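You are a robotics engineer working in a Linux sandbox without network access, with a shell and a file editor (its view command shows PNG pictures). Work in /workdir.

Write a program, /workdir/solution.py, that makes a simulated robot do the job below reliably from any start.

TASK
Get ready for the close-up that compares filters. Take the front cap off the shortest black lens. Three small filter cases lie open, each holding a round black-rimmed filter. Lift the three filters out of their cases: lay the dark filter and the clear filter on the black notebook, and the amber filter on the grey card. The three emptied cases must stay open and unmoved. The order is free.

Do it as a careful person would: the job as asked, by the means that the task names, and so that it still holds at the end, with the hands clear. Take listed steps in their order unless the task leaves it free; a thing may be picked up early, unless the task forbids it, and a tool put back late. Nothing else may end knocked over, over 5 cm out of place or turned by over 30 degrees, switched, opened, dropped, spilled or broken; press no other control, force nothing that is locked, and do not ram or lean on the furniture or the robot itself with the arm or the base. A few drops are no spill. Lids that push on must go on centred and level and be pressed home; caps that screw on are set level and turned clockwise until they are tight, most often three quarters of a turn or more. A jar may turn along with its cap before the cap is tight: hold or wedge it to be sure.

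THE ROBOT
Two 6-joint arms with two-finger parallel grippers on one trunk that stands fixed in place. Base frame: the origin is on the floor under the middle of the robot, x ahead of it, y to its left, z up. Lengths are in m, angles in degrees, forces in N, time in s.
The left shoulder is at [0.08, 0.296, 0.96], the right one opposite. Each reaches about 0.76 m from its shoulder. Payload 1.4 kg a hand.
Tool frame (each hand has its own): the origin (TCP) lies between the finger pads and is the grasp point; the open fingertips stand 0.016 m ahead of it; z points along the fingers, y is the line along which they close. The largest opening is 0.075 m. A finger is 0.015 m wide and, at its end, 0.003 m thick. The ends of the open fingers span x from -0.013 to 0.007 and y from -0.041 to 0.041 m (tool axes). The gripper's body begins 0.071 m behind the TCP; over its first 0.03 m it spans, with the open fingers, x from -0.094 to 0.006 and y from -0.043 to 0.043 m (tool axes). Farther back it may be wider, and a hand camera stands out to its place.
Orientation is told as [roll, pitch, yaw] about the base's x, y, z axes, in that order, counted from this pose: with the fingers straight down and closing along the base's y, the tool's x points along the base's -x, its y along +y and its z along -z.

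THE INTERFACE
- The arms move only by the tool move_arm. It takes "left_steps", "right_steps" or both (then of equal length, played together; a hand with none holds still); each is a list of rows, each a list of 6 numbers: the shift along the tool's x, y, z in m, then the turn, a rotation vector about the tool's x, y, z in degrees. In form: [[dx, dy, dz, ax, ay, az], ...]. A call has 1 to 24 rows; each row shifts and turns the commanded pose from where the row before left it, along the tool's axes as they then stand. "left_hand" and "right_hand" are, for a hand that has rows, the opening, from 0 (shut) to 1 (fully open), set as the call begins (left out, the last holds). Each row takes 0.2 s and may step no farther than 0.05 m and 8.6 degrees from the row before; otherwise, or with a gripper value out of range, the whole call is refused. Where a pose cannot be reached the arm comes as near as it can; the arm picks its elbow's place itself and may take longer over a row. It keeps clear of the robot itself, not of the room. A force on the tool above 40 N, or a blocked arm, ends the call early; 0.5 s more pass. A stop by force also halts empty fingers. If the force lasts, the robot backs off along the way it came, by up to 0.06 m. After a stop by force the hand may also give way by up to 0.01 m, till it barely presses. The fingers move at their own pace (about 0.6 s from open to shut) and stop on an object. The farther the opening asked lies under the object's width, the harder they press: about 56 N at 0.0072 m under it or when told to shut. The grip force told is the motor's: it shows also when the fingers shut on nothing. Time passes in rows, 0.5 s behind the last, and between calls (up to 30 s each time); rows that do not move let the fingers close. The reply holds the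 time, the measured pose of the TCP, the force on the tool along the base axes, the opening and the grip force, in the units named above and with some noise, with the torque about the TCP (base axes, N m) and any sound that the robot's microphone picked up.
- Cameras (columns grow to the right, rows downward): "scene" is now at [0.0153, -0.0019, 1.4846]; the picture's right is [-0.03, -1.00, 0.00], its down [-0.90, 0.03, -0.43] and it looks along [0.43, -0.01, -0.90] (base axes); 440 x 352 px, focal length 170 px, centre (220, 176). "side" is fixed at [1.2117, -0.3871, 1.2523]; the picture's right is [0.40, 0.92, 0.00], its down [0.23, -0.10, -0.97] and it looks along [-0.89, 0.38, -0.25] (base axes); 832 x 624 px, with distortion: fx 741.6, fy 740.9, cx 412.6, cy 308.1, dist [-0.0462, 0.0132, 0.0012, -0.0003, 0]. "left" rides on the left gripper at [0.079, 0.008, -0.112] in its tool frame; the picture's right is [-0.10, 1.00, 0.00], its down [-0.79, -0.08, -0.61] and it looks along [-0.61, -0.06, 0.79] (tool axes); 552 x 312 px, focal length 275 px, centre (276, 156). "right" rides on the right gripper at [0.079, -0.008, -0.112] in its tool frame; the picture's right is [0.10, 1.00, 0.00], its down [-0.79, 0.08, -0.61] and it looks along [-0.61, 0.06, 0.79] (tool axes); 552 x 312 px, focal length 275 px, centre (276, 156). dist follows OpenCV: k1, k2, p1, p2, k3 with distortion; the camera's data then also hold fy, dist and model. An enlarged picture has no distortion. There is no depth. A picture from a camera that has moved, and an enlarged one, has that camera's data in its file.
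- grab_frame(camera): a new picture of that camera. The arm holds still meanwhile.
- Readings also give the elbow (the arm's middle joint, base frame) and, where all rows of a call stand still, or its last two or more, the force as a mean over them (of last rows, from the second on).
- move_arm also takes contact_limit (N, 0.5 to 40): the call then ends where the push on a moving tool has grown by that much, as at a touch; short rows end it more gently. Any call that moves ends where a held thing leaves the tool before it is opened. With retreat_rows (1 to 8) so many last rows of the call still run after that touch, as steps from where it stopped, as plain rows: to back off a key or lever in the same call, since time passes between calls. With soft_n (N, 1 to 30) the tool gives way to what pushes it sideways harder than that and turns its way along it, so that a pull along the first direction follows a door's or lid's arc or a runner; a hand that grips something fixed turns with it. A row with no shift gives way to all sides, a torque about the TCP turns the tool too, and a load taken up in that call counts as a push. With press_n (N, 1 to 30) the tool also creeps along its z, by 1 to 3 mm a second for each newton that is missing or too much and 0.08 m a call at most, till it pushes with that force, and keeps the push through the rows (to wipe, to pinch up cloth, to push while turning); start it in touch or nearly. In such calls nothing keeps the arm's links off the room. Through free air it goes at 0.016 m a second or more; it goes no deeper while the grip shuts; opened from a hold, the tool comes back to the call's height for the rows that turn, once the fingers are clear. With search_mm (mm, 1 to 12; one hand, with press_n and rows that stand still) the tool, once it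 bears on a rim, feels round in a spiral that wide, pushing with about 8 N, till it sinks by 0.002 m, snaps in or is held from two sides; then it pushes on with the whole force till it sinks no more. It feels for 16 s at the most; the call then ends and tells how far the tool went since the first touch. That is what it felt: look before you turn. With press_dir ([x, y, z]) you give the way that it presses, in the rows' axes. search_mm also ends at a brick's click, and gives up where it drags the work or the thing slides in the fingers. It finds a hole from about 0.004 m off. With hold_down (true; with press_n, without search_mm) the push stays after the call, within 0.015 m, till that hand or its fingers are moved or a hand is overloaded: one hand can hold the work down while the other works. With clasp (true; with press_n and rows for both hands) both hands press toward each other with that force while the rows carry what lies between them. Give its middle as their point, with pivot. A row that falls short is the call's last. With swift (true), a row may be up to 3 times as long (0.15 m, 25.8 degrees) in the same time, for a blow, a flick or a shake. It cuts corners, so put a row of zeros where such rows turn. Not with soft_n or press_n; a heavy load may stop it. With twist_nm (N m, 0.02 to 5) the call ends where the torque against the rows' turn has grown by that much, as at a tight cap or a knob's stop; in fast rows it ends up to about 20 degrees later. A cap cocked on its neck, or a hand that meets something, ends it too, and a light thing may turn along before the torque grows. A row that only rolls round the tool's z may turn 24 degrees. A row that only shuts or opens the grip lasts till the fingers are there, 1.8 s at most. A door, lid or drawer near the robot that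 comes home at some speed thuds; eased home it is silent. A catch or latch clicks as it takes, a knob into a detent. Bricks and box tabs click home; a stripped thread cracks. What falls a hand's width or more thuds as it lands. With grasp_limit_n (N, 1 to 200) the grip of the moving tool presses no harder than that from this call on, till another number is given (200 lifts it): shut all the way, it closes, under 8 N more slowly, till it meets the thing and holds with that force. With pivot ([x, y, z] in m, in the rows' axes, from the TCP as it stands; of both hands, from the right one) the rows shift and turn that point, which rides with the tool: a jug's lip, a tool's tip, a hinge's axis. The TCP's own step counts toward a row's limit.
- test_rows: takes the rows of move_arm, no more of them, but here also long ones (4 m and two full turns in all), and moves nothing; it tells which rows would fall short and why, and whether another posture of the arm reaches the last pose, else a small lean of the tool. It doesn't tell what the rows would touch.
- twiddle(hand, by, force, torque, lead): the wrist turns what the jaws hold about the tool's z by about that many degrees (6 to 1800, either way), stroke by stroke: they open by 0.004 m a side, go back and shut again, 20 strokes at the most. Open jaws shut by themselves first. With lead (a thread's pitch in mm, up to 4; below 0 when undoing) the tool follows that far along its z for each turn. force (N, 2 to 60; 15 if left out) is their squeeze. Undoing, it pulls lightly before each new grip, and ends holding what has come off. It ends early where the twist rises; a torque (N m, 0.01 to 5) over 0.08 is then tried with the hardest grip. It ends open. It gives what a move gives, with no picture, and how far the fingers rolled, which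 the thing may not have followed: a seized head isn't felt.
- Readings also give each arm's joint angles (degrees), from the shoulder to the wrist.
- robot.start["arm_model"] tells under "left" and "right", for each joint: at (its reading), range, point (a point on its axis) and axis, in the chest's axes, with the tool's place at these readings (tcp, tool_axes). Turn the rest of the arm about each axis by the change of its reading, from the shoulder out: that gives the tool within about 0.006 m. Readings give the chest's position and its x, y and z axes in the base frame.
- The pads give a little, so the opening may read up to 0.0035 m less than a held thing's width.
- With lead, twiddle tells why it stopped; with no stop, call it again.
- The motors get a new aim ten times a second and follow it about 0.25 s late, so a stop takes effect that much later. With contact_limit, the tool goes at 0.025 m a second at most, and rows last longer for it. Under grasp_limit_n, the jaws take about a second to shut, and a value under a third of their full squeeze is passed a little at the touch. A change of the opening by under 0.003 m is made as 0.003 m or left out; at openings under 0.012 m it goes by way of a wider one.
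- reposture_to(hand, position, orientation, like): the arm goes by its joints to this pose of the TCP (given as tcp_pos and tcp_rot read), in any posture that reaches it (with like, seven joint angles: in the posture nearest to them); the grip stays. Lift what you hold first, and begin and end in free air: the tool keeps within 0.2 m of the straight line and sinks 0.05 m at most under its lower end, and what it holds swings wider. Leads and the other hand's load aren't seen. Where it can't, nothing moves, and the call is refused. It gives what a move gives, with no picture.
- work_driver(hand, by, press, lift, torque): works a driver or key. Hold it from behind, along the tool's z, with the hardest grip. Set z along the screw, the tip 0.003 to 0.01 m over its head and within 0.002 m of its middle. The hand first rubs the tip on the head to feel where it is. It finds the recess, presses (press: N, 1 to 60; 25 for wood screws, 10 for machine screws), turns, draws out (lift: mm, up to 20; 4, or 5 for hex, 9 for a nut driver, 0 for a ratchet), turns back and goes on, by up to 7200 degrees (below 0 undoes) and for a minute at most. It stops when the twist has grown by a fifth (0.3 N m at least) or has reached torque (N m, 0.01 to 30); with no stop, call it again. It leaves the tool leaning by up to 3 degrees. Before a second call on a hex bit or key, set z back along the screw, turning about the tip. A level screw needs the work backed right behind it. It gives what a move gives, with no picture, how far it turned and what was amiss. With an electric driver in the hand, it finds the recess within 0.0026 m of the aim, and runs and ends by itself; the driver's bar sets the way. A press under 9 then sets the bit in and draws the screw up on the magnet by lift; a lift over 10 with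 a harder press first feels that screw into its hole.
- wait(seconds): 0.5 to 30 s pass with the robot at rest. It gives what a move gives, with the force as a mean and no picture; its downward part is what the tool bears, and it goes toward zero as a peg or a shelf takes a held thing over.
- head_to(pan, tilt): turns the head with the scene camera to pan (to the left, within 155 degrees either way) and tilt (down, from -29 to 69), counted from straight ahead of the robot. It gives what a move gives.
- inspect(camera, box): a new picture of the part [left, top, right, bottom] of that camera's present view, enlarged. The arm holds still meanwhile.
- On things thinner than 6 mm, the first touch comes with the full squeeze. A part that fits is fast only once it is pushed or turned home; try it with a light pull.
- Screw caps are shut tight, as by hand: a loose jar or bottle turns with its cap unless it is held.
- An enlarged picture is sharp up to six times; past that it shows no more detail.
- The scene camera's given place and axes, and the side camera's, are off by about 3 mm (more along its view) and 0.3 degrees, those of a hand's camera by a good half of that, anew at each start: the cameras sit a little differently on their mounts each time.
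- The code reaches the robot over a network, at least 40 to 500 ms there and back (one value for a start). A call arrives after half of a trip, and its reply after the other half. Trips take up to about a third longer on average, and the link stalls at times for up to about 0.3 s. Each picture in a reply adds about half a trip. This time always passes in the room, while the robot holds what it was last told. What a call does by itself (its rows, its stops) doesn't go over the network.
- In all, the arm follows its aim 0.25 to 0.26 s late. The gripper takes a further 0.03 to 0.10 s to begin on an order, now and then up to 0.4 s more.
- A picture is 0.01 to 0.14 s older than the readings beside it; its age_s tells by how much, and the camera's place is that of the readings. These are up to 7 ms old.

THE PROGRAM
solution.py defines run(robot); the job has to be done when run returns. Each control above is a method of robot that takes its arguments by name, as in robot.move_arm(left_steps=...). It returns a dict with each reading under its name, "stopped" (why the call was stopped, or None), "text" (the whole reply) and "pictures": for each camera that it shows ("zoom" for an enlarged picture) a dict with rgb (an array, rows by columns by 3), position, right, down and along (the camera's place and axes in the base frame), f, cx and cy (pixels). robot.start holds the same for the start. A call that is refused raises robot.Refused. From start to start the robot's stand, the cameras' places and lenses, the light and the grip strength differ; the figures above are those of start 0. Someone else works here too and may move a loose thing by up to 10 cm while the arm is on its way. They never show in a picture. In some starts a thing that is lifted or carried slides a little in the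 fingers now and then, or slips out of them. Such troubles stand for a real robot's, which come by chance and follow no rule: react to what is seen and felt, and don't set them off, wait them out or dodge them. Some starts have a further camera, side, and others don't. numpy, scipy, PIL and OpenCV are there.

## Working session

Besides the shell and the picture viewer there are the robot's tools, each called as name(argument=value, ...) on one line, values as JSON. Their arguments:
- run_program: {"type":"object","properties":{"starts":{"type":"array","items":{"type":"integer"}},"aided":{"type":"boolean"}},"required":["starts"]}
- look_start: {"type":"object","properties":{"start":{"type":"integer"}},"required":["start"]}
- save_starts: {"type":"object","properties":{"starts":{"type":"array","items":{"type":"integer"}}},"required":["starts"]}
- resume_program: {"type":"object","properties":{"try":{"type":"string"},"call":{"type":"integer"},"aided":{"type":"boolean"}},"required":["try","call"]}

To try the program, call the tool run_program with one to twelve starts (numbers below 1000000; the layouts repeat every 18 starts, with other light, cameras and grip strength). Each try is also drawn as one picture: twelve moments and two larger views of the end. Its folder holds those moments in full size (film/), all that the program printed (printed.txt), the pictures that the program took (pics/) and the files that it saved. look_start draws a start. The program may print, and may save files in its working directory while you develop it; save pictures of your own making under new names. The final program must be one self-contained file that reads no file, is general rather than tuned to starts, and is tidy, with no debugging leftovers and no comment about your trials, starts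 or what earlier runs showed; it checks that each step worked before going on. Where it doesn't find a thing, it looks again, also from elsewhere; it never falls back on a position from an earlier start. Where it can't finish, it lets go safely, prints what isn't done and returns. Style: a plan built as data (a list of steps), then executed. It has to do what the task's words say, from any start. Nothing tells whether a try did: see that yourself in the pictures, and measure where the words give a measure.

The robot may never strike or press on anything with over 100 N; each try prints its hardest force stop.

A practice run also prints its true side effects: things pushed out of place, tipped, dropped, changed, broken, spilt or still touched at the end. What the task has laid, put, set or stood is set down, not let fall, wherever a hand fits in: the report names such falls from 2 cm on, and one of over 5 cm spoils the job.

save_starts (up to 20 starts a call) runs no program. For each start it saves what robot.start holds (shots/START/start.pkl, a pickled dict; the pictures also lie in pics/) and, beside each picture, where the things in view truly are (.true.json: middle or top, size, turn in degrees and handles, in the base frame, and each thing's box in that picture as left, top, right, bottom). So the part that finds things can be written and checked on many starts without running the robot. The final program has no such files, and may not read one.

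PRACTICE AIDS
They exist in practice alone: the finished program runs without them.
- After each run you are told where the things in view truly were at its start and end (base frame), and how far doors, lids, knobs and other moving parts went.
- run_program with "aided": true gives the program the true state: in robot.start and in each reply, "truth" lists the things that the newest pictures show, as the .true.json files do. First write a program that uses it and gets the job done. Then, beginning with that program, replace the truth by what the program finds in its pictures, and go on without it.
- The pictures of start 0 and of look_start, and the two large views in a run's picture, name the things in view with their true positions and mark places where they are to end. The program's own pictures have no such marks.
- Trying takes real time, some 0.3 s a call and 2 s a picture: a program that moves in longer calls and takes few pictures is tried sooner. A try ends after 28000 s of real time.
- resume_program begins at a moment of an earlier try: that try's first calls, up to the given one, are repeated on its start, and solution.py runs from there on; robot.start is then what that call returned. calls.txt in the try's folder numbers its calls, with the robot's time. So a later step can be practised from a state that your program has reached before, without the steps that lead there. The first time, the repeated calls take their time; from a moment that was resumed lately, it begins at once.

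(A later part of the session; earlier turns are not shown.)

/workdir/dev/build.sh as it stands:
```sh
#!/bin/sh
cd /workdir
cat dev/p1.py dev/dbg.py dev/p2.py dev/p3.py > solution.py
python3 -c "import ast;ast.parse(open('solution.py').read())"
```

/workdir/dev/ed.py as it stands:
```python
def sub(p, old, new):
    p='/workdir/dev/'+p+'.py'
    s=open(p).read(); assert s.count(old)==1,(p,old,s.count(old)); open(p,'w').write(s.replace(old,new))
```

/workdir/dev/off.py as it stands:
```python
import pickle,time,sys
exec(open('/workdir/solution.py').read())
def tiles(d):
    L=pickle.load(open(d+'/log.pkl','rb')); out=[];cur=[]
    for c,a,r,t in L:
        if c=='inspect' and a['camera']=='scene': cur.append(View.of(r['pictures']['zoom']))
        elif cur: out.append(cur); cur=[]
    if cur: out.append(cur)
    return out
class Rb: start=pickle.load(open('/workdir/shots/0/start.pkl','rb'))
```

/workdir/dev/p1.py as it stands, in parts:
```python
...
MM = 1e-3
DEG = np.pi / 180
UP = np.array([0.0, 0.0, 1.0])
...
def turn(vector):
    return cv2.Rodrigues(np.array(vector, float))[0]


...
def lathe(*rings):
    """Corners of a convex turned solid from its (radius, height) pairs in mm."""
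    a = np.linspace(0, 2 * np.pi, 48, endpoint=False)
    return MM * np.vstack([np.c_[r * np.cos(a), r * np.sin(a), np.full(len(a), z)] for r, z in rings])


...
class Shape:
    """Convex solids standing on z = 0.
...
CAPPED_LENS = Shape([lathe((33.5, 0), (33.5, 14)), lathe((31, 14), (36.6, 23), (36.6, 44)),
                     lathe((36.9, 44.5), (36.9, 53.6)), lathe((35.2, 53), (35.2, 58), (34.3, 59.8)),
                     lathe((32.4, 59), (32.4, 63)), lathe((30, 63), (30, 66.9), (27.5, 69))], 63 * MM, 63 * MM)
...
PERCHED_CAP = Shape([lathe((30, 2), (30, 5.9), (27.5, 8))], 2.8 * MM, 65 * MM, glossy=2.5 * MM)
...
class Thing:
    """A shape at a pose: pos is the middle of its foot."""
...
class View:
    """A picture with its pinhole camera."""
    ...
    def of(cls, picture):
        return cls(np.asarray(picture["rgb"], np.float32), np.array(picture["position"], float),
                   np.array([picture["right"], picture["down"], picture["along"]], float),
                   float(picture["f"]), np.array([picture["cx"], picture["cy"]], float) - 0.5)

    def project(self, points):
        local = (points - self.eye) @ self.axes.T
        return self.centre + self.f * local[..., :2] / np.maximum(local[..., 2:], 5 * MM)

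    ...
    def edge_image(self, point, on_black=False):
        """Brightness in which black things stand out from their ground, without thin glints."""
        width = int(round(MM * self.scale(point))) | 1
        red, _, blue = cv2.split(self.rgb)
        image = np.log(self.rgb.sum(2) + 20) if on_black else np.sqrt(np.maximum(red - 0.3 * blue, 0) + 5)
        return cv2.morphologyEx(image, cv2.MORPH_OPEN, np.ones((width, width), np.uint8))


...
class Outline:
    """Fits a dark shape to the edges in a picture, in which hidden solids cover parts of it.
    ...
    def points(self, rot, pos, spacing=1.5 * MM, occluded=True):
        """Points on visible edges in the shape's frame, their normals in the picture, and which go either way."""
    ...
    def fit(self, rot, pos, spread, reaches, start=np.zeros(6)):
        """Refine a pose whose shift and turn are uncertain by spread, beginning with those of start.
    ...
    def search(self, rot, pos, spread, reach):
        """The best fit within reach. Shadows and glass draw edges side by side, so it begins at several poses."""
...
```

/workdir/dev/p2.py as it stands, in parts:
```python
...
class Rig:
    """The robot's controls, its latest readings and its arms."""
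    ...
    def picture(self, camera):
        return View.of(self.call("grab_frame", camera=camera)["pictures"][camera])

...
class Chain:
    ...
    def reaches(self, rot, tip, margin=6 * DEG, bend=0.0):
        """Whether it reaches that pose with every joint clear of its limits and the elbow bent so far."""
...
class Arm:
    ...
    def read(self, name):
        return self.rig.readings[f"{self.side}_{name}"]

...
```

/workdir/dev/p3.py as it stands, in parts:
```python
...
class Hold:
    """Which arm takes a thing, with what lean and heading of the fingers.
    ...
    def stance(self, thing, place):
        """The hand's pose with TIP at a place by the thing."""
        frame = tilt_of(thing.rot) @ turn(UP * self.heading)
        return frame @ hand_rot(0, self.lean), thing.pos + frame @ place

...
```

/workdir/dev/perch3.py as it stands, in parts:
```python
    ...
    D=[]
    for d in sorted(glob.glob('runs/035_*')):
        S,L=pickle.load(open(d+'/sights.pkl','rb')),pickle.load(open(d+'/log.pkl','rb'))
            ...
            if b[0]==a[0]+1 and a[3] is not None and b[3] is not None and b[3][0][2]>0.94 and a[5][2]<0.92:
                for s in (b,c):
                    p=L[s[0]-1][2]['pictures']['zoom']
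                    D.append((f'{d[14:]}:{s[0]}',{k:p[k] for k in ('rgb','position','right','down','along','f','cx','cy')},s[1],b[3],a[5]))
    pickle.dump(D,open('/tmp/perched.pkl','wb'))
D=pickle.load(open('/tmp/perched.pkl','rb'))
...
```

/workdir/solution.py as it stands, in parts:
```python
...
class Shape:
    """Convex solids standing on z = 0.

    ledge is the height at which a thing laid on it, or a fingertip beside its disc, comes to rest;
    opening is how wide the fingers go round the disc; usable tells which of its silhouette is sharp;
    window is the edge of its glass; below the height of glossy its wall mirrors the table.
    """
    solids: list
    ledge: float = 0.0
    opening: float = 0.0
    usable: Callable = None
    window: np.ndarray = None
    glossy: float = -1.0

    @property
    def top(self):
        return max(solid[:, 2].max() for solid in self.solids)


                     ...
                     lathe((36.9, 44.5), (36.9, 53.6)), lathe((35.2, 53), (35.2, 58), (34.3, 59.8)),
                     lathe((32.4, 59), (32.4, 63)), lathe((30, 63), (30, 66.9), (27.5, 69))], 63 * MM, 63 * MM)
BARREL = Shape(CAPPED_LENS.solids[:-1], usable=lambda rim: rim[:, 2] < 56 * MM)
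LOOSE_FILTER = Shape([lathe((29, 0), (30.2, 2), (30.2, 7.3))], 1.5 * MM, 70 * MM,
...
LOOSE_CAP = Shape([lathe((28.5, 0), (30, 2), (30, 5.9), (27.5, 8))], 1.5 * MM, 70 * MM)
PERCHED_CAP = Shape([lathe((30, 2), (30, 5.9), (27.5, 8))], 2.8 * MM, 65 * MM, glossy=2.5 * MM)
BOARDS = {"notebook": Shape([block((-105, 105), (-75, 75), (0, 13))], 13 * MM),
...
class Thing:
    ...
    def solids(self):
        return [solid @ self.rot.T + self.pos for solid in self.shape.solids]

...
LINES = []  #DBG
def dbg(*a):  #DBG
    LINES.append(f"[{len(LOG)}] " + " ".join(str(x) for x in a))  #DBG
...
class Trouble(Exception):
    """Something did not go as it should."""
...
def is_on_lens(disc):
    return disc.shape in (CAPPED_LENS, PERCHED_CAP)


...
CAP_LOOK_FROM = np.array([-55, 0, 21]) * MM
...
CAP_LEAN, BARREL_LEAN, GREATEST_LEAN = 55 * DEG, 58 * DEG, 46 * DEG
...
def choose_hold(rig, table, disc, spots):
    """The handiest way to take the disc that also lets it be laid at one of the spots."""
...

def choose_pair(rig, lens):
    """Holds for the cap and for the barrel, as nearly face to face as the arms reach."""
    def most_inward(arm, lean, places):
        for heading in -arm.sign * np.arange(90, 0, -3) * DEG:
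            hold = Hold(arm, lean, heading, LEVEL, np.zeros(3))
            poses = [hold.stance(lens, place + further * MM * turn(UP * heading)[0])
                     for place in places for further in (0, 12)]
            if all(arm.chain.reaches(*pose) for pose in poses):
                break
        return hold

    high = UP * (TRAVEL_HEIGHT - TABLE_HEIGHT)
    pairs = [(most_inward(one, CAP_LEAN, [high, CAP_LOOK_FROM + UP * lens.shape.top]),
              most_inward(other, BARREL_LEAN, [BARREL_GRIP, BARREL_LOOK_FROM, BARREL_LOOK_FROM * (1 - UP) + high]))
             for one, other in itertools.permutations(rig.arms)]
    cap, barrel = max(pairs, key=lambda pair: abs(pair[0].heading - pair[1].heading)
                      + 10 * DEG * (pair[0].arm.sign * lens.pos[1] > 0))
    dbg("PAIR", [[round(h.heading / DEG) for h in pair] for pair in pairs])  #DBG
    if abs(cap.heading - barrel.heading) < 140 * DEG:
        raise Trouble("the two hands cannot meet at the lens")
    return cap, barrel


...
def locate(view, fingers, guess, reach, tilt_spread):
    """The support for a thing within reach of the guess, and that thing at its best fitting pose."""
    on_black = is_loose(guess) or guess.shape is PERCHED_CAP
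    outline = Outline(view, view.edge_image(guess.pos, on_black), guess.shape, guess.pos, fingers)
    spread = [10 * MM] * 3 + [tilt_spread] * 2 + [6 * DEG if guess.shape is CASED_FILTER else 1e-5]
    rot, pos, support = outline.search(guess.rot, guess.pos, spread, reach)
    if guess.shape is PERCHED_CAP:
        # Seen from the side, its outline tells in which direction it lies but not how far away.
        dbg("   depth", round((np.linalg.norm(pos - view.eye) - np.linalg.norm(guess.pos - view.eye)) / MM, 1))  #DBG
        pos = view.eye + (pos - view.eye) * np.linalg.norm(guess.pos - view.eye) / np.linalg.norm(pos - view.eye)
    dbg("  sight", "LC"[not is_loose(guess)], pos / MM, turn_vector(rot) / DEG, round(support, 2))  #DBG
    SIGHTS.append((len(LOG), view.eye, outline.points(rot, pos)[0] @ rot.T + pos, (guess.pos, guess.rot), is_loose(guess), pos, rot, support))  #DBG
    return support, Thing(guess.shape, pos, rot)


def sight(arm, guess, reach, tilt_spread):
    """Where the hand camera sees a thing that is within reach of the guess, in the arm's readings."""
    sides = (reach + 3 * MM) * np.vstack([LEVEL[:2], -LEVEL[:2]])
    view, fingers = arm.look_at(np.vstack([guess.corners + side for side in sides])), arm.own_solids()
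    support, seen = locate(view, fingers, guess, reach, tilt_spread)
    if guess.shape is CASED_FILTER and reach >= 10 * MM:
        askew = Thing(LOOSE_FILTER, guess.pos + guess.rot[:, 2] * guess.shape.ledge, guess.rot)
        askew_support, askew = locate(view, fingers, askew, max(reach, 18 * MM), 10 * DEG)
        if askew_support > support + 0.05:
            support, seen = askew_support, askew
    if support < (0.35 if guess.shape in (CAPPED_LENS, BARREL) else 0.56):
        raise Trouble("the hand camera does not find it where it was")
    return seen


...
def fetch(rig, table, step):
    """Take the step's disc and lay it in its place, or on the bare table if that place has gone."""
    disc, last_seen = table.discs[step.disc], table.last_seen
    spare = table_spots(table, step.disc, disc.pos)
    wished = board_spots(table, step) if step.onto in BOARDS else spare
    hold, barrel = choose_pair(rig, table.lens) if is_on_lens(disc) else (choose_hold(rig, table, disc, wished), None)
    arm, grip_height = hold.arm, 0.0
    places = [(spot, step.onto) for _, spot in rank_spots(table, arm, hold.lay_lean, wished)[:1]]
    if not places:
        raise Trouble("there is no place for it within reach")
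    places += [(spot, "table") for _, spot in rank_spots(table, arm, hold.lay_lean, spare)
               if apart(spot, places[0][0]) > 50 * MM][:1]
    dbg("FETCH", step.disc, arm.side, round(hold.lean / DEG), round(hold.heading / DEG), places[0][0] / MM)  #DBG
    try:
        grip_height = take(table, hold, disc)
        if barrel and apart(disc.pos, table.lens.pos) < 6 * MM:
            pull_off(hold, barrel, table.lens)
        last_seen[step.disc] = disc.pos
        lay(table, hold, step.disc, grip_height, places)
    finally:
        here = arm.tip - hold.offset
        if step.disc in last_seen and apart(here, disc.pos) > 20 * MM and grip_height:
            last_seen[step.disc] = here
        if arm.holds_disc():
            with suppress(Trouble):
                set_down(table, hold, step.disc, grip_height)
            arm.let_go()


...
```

View /tmp/m.png

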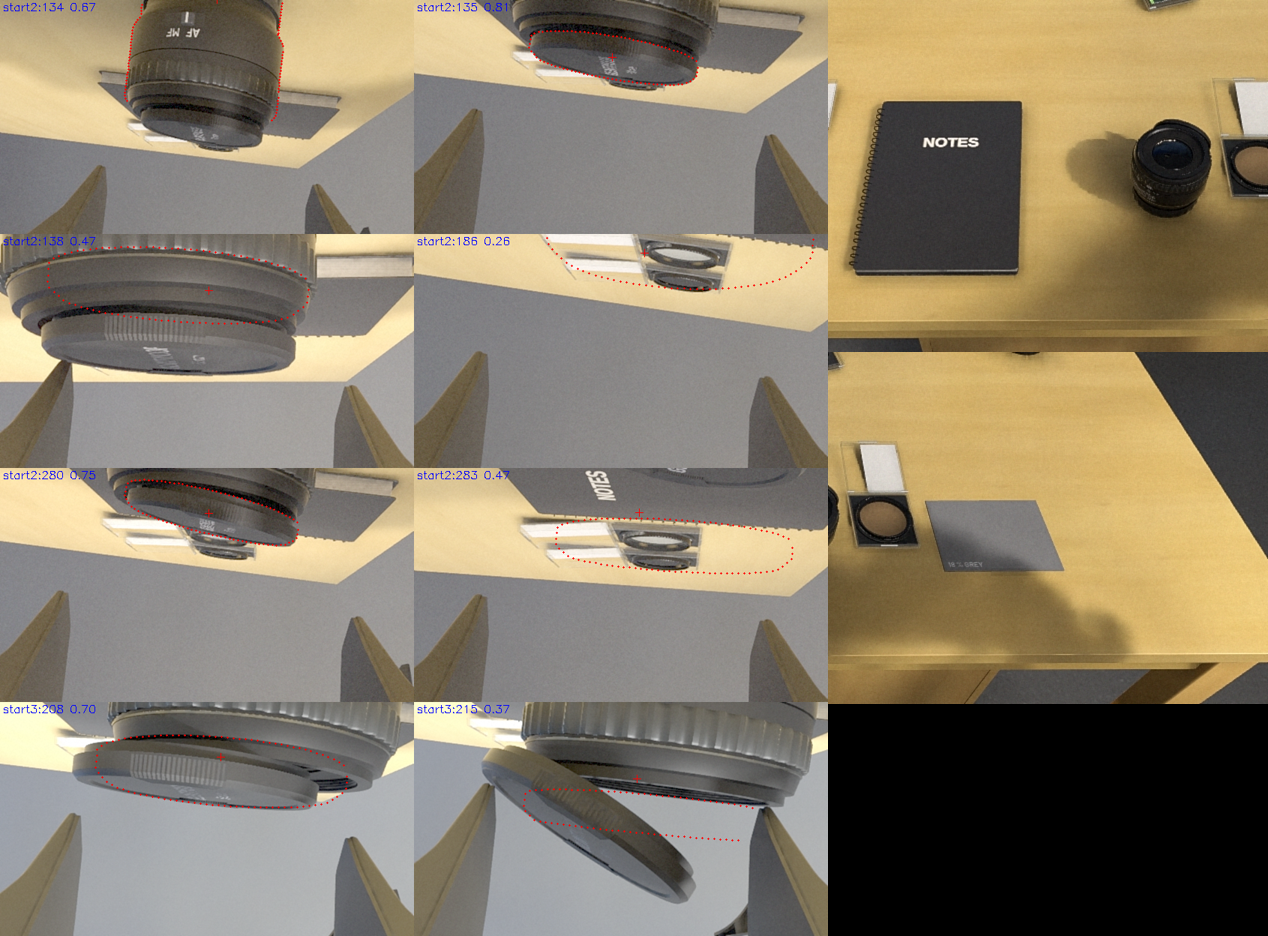

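```bash
cd /workdir/dev; python - <<'E'
from ed import sub
sub('p1','''    window is the edge of its glass; below the height of glossy its wall mirrors the table.
''','''    window is the edge of its glass; below the height of glossy its wall may be lighter than its ground;
    flanks is the further weight of edges that stand upright in the picture.
''')
sub('p1','''    glossy: float = -1.0
''','''    glossy: float = -1.0
    flanks: float = 0.0
''')
sub('p1','''            ends = np.cumsum(lengths)
''','''            lengths = lengths * (1 + shape.flanks * outward[:, 0] ** 2)
            ends = np.cumsum(lengths)
''')
E
cd ..; dev/build.sh; rm /tmp/perched.pkl; python - <<'E'
s=open('/workdir/dev/perch3.py').read()
s=s.replace("runs/035_*","runs/03[56]_*").replace("{d[14:]}","{d[7]}.{d[14:]}")
s=s[:s.index("V={")]+'''
fl=[lathe((30,2),(30,5.9),(27.5,8))]
V={'f0':Shape(fl,glossy=2.5*MM),'f3':Shape(fl,glossy=2.5*MM,flanks=3),'f6':Shape(fl,glossy=2.5*MM,flanks=6),'f10':Shape(fl,glossy=2.5*MM,flanks=10)}
ims=[]; R={k:[] for k in V}
for n,(tag,p,eye,(gp,gr),lens) in enumerate(D):
    v=View.of(p); v.eye=eye
    for name,shape in V.items():
        res=[]
        for dx in (-3,0,3):
            g=gp+[(dx+2)*MM,0,-2*MM]
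            o=Outline(v,v.edge_image(g,True),shape,g)
            r,q,su=o.search(gr,g,[10*MM,10*MM,10*MM,7*DEG,7*DEG,1e-5],8*MM)
            dep=np.linalg.norm(q-eye)-np.linalg.norm(g-eye)
            res.append(np.r_[(eye+(q-eye)*np.linalg.norm(g-eye)/np.linalg.norm(q-eye)-gp)/MM,dep/MM,su])
        R[name].append(res)
        if name==A[0] and n%2==1:
            im=np.ascontiguousarray((255*(v.rgb/255)**.55).astype(np.uint8)[...,::-1])
            for x in v.project(o.points(r,q,2.5*MM)[0]@r.T+q): cv2.circle(im,tuple(int(round(y)) for y in x),1,(0,0,255),-1)
            cv2.putText(im,f'{tag} {su:.2f}',(3,190),0,.6,(255,0,0),2); ims.append(im[:200])
ref=np.median(np.concatenate([np.array(R[k]) for k in V],1),1)
for k in V:
    a=np.array(R[k]); e=abs(a-ref[:,None])
    print(k,'lat p50/90/97/max',np.percentile(e[...,0],[50,90,97,100]).round(1),'z',np.percentile(e[...,2],[50,90,97,100]).round(1),'depth',np.percentile(a[...,3],[3,10,50,90,97]).round(1),'sup',np.percentile(a[...,4],[0,5,50]).round(2).tolist(),[D[i][0] for i in np.where(e[...,0].max(1)>1.8)[0]])
ims=[cv2.resize(i,None,fx=.62,fy=.62,interpolation=cv2.INTER_AREA) for i in ims]
while len(ims)%5: ims.append(ims[0]*0)
cv2.imwrite('/tmp/m.png',np.vstack([np.hstack(ims[i:i+5]) for i in range(0,len(ims),5)]))
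'''
s=s.replace("for s in (b,c):","for s in (b,c) if c[7]>0.55 else (b,b):")
open('/workdir/dev/perch3.py','w').write(s)
E
time python dev/perch3.py f6
python - <<'E'
import sys; sys.argv=['x']
exec(open('/workdir/dev/off.py').read())
rig=Rig(Rb)
for pos in ((.48,-.12),(.48,-.17),(.53,-.12)):
    lens=Thing(CAPPED_LENS,np.r_[pos,.9]); arm=rig.arms[1]
    for lean in (55,48):
      for tilt in (0,6,10):
        for h in range(90,0,-3):
            hold=Hold(arm,lean*DEG,h*DEG)
            if all(arm.chain.reaches(*hold.stance(Thing(PERCHED_CAP,lens.pos+UP*.063,turn(tilt*DEG*turn(UP*w*DEG)[0])),UP*z)) for w in range(0,360,45) for z in (0,.035)): break
        print(pos,lean,tilt,h,end=' | ')
    print()
E
```

```text
f0 lat p50/90/97/max [0.1 2.6 4.7 6.3] z [0.1 1.5 2.3 3.1] depth [-7.7 -5.1  0.1  4.3  8.6] sup [0.56, 0.66, 0.76] ['5.1:229', '5.3:156', '5.3:261', '5.3:264', '5.3:327', '5.3:327', '5.3:355', '5.3:355', '5.9:133', '6.2:296', '6.2:296', '6.2:312', '6.2:312', '6.3:143', '6.3:171', '6.7:202', '6.7:264']
f3 lat p50/90/97/max [0.0 0.7 3.1 5.8] z [0.0 0.7 2.1 3.2] depth [-17.2 -13.1  -0.3   2.6   4.9] sup [0.46, 0.57, 0.68] ['5.1:232', '5.3:156', '5.3:355', '5.3:355', '5.9:133', '6.3:143', '6.3:171', '6.3:203', '6.7:264']
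f6 lat p50/90/97/max [0.0 0.9 2.3 5.1] z [0.0 0.5 2.5 9.1] depth [-21.3 -17.4  -0.4   2.6   4.9] sup [0.44, 0.54, 0.64] ['5.3:261', '6.3:78', '6.3:143', '6.3:171', '6.7:264', '6.7:294']
f10 lat p50/90/97/max [0.0 0.8 3.0 5.5] z [0.1 1.0 2.8 7.4] depth [-22.9 -17.9  -0.3   2.5   6.2] sup [0.41, 0.51, 0.63] ['5.3:261', '5.3:264', '6.3:78', '6.3:81', '6.3:171', '6.3:203', '6.7:294']
(0.48, -0.12) 55 0 90 | (0.48, -0.12) 55 6 87 | (0.48, -0.12) 55 10 84 | (0.48, -0.12) 48 0 90 | (0.48, -0.12) 48 6 84 | (0.48, -0.12) 48 10 81 | 
(0.48, -0.17) 55 0 87 | (0.48, -0.17) 55 6 84 | (0.48, -0.17) 55 10 81 | (0.48, -0.17) 48 0 87 | (0.48, -0.17) 48 6 81 | (0.48, -0.17) 48 10 75 | 
(0.53, -0.12) 55 0 87 | (0.53, -0.12) 55 6 81 | (0.53, -0.12) 55 10 78 | (0.53, -0.12) 48 0 84 | (0.53, -0.12) 48 6 75 | (0.53, -0.12) 48 10 69 | 
real	4m27.841s
user	4m27.371s
sys	0m0.429s
```

View /tmp/m.png

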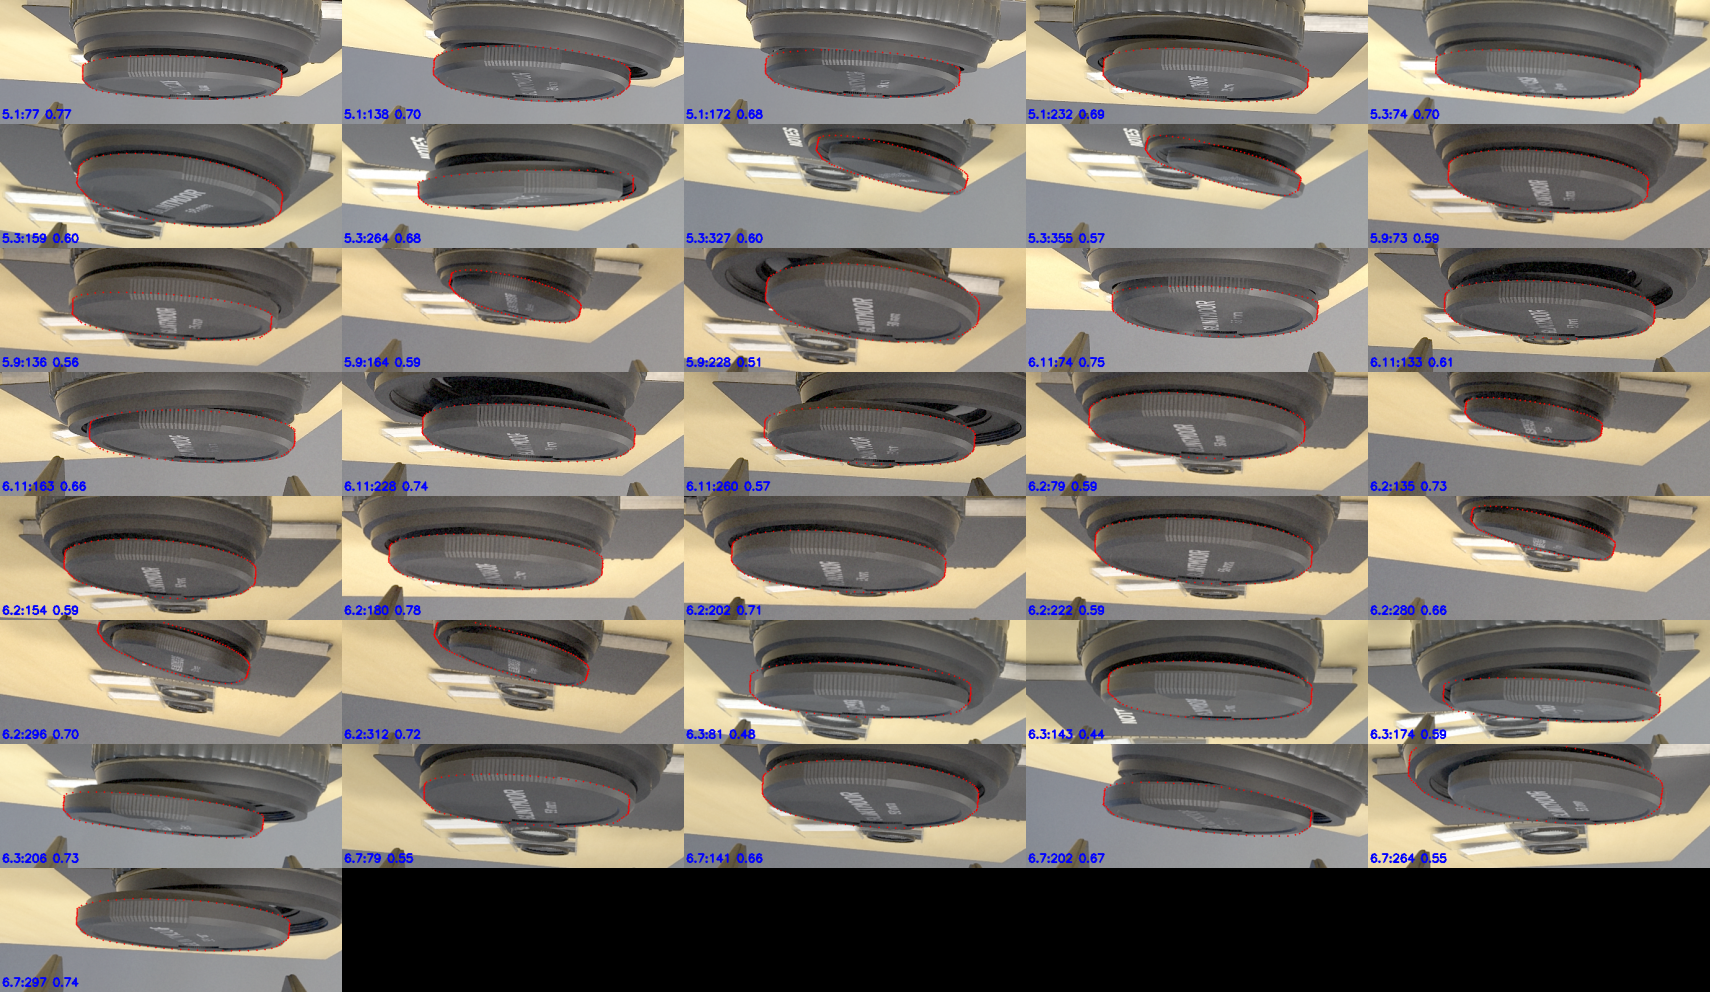

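```bash
cd /workdir/dev; python - <<'E'
from ed import sub
sub('p1','''    def search(self, rot, pos, spread, reach):
        """The best fit within reach. Shadows and glass draw edges side by side, so it begins at several poses."""
        ray = (pos - self.view.eye) / np.linalg.norm(pos - self.view.eye)
''','''    def search(self, rot, pos, spread, reach, depth_doubt=np.inf):
        """The best fit within reach. Shadows and glass draw edges side by side, so it begins at several poses.

        Fits that are nearer or farther than pos by more than depth_doubt are shunned.
        """
        ray = (pos - self.view.eye) / np.linalg.norm(pos - self.view.eye)

        def best_of(starts, reaches):
            return max((self.fit(rot, pos, spread, reaches, start) for start in starts), key=merit)

        def merit(fit):
            return fit[2] - 0.1 * ((fit[1] - pos) @ ray / depth_doubt) ** 2

''')
sub('p1','''        best = max((self.fit(rot, pos, spread, (4, 3, 2, 1.5, 1, 1), start) for start in starts), key=lambda fit: fit[2])
''','''        best = best_of(starts, (4, 3, 2, 1.5, 1, 1))
''')
sub('p1','''        return max([best] + [self.fit(rot, pos, spread, (2.5, 2, 1.5, 1, 1), start) for start in starts],
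                   key=lambda fit: fit[2])
''','''        return max(best, best_of(starts, (2.5, 2, 1.5, 1, 1)), key=merit)
''')
E
cd ..; dev/build.sh; sed -i "s/^V={'f0.*/V={'f3':Shape(fl,glossy=2.5*MM,flanks=3),'f5':Shape(fl,glossy=2.5*MM,flanks=5)}/; s/1e-5\],8\*MM)/1e-5],8*MM,7*MM)/" dev/perch3.py; time python dev/perch3.py f3
```

```text
f3 lat p50/90/97/max [0.0 0.3 2.3 9.4] z [0.0 0.2 0.7 3.8] depth [-4.8 -2.4  0.0  2.0  3.1] sup [0.39, 0.54, 0.67] ['6.3:143', '6.3:171', '6.3:203', '6.7:261', '6.7:264']
f5 lat p50/90/97/max [0.0 0.2 2.4 9.1] z [0.0 0.3 2.2 4.8] depth [-4.7 -2.2  0.1  2.3  3.3] sup [0.33, 0.51, 0.64] ['5.3:327', '5.3:327', '6.7:261', '6.7:264']
real	2m29.338s
user	2m28.953s
sys	0m0.448s
```

View /tmp/m.png

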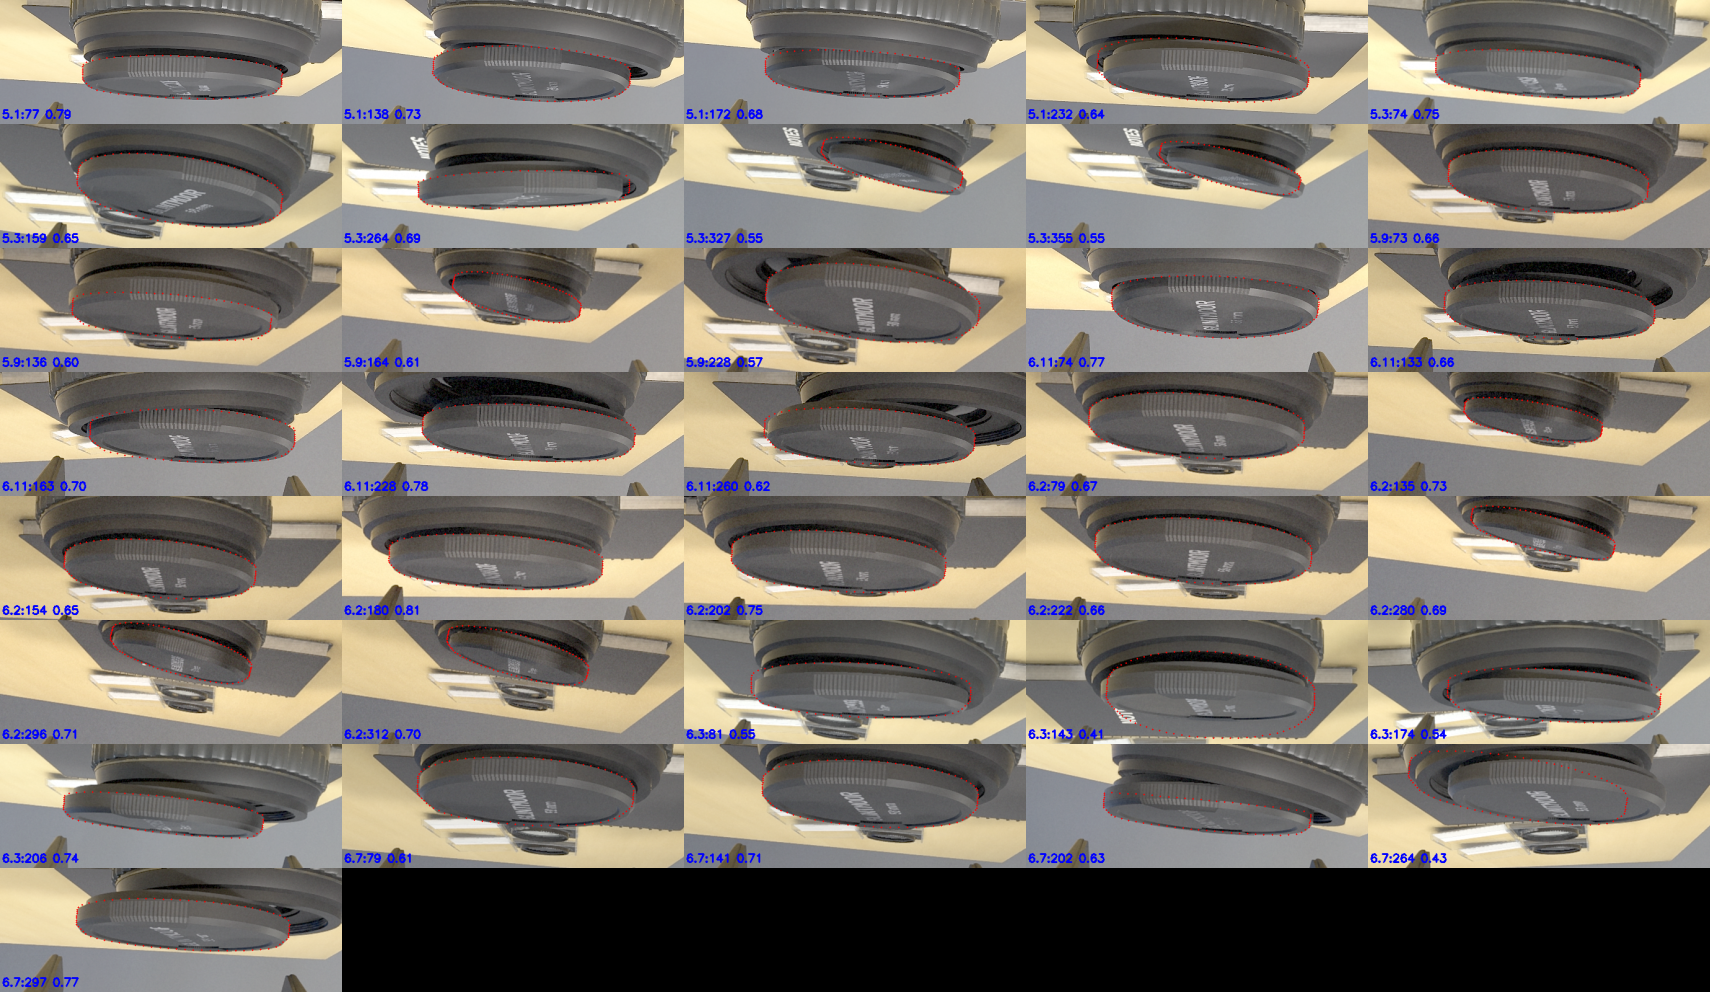

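```bash
cd /workdir/dev; python - <<'E'
from ed import sub
sub('p1','''    """Convex solids standing on z = 0.

    ledge is the height at which a thing laid on it, or a fingertip beside its disc, comes to rest;
    opening is how wide the fingers go round the disc; usable tells which of its silhouette is sharp;
    window is the edge of its glass; below the height of glossy its wall may be lighter than its ground;
    flanks is the further weight of edges that stand upright in the picture.
    """
    solids: list
    ledge: float = 0.0
    opening: float = 0.0
    usable: Callable = None
    window: np.ndarray = None
    glossy: float = -1.0
    flanks: float = 0.0
''','''    """Convex solids standing on z = 0, with what it takes to grip them and to find them in a picture."""
    solids: list
    ledge: float = 0.0           # height at which a thing laid on it, or a fingertip beside its disc, rests
    opening: float = 0.0         # how wide the fingers go round its disc
    usable: Callable = None      # which points of its silhouette are sharp
    window: np.ndarray = None    # the edge of its glass
    glossy: float = -1.0         # below this height it may be lighter than its ground
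    flanks: float = 0.0          # further weight of the edges that stand upright in the picture
    depth_doubt: float = np.inf  # fits that are so much nearer or farther than expected are shunned
    least_support: float = 0.56  # a poorer fit does not count as seeing it
''')
sub('p1','''    def search(self, rot, pos, spread, reach, depth_doubt=np.inf):
        """The best fit within reach. Shadows and glass draw edges side by side, so it begins at several poses.

        Fits that are nearer or farther than pos by more than depth_doubt are shunned.
        """
''','''    def search(self, rot, pos, spread, reach):
        """The best fit within reach. Shadows and glass draw edges side by side, so it begins at several poses."""
''')
sub('p1','ray / depth_doubt)','ray / self.shape.depth_doubt)')
sub('p1','''lathe((30, 63), (30, 66.9), (27.5, 69))], 63 * MM, 63 * MM)
BARREL = Shape(CAPPED_LENS.solids[:-1], usable=lambda rim: rim[:, 2] < 56 * MM)''',
'''lathe((30, 63), (30, 66.9), (27.5, 69))], 63 * MM, 63 * MM,
                    least_support=0.35)
BARREL = Shape(CAPPED_LENS.solids[:-1], usable=lambda rim: rim[:, 2] < 56 * MM, least_support=0.35)''')
sub('p1','2.8 * MM, 65 * MM, glossy=2.5 * MM)','''2.8 * MM, 64.5 * MM,
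                    glossy=2.5 * MM, flanks=3, depth_doubt=7 * MM, least_support=0.5)''')
sub('p3','''    if guess.shape is PERCHED_CAP:
        # Seen from the side, its outline tells in which direction it lies but not how far away.
        dbg("   depth", round((np.linalg.norm(pos - view.eye) - np.linalg.norm(guess.pos - view.eye)) / MM, 1))  #DBG
        pos = view.eye + (pos - view.eye) * np.linalg.norm(guess.pos - view.eye) / np.linalg.norm(pos - view.eye)
''','')
sub('p3','''    if support < (0.35 if guess.shape in (CAPPED_LENS, BARREL) else 0.56):''','''    if support < seen.shape.least_support:''')
sub('p3','''def choose_pair(rig, lens):
    """Holds for the cap and for the barrel, as nearly face to face as the arms reach."""
    def most_inward(arm, lean, places):''','''def choose_pair(rig, lens, cap):
    """Holds for the cap and for the barrel, as nearly face to face as the arms reach."""
    def most_inward(arm, lean, places, margin=6 * DEG):''')
sub('p3','if all(arm.chain.reaches(*pose) for pose in poses):','if all(arm.chain.reaches(*pose, margin) for pose in poses):')
sub('p3','''    pairs = [(most_inward(one, CAP_LEAN, [high, CAP_LOOK_FROM + UP * lens.shape.top]),''',
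'''    slack = (18 if cap.shape is PERCHED_CAP else 6) * DEG
    pairs = [(most_inward(one, CAP_LEAN, [high, CAP_LOOK_FROM + UP * lens.shape.top], slack),''')
sub('p3','''    cap, barrel = max(pairs, key=lambda pair: abs(pair[0].heading - pair[1].heading)
                      + 10 * DEG * (pair[0].arm.sign * lens.pos[1] > 0))''','''    upper, lower = max(pairs, key=lambda pair: abs(pair[0].heading - pair[1].heading)
                       + 10 * DEG * (pair[0].arm.sign * lens.pos[1] > 0))''')
sub('p3','''    if abs(cap.heading - barrel.heading) < 140 * DEG:
        raise Trouble("the two hands cannot meet at the lens")
    return cap, barrel''','''    if abs(upper.heading - lower.heading) < 140 * DEG:
        raise Trouble("the two hands cannot meet at the lens")
    return upper, lower''')
sub('p3','''    hold, barrel = choose_pair(rig, table.lens) if is_on_lens(disc) else (choose_hold(rig, table, disc, wished), None)
''','''    if is_on_lens(disc):
        hold, barrel = choose_pair(rig, table.lens, disc)
    else:
        hold, barrel = choose_hold(rig, table, disc, wished), None
''')
E
cd ..; dev/build.sh; python - <<'E'
import sys; sys.argv=['x']
exec(open('/workdir/dev/off.py').read())
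rig=Rig(Rb)
for pos in ((.48,-.12),(.48,-.17),(.53,-.12),(.56,-.12),(.42,-.12),(.5,-.03)):
    lens=Thing(CAPPED_LENS,np.r_[pos,.9])
    for cap in (lens,Thing(PERCHED_CAP,lens.pos)):
        try: choose_pair(rig,lens,cap)
        except Trouble as t: print(t)
        print(pos,LINES[-1])
E
cat dev/perch_tail.py >> solution.py
```

```text
(0.48, -0.12) [0] PAIR [[-87, 84], [87, -90]]
(0.48, -0.12) [0] PAIR [[-87, 84], [81, -90]]
(0.48, -0.17) [0] PAIR [[-75, 78], [81, -90]]
(0.48, -0.17) [0] PAIR [[-75, 78], [78, -90]]
(0.53, -0.12) [0] PAIR [[-69, 81], [84, -87]]
(0.53, -0.12) [0] PAIR [[-69, 81], [78, -87]]
(0.56, -0.12) [0] PAIR [[-48, 78], [78, -81]]
(0.56, -0.12) [0] PAIR [[-48, 78], [75, -81]]
(0.42, -0.12) [0] PAIR [[-90, 87], [90, -90]]
(0.42, -0.12) [0] PAIR [[-90, 87], [84, -90]]
(0.5, -0.03) [0] PAIR [[-90, 90], [90, -90]]
(0.5, -0.03) [0] PAIR [[-90, 90], [87, -90]]
```

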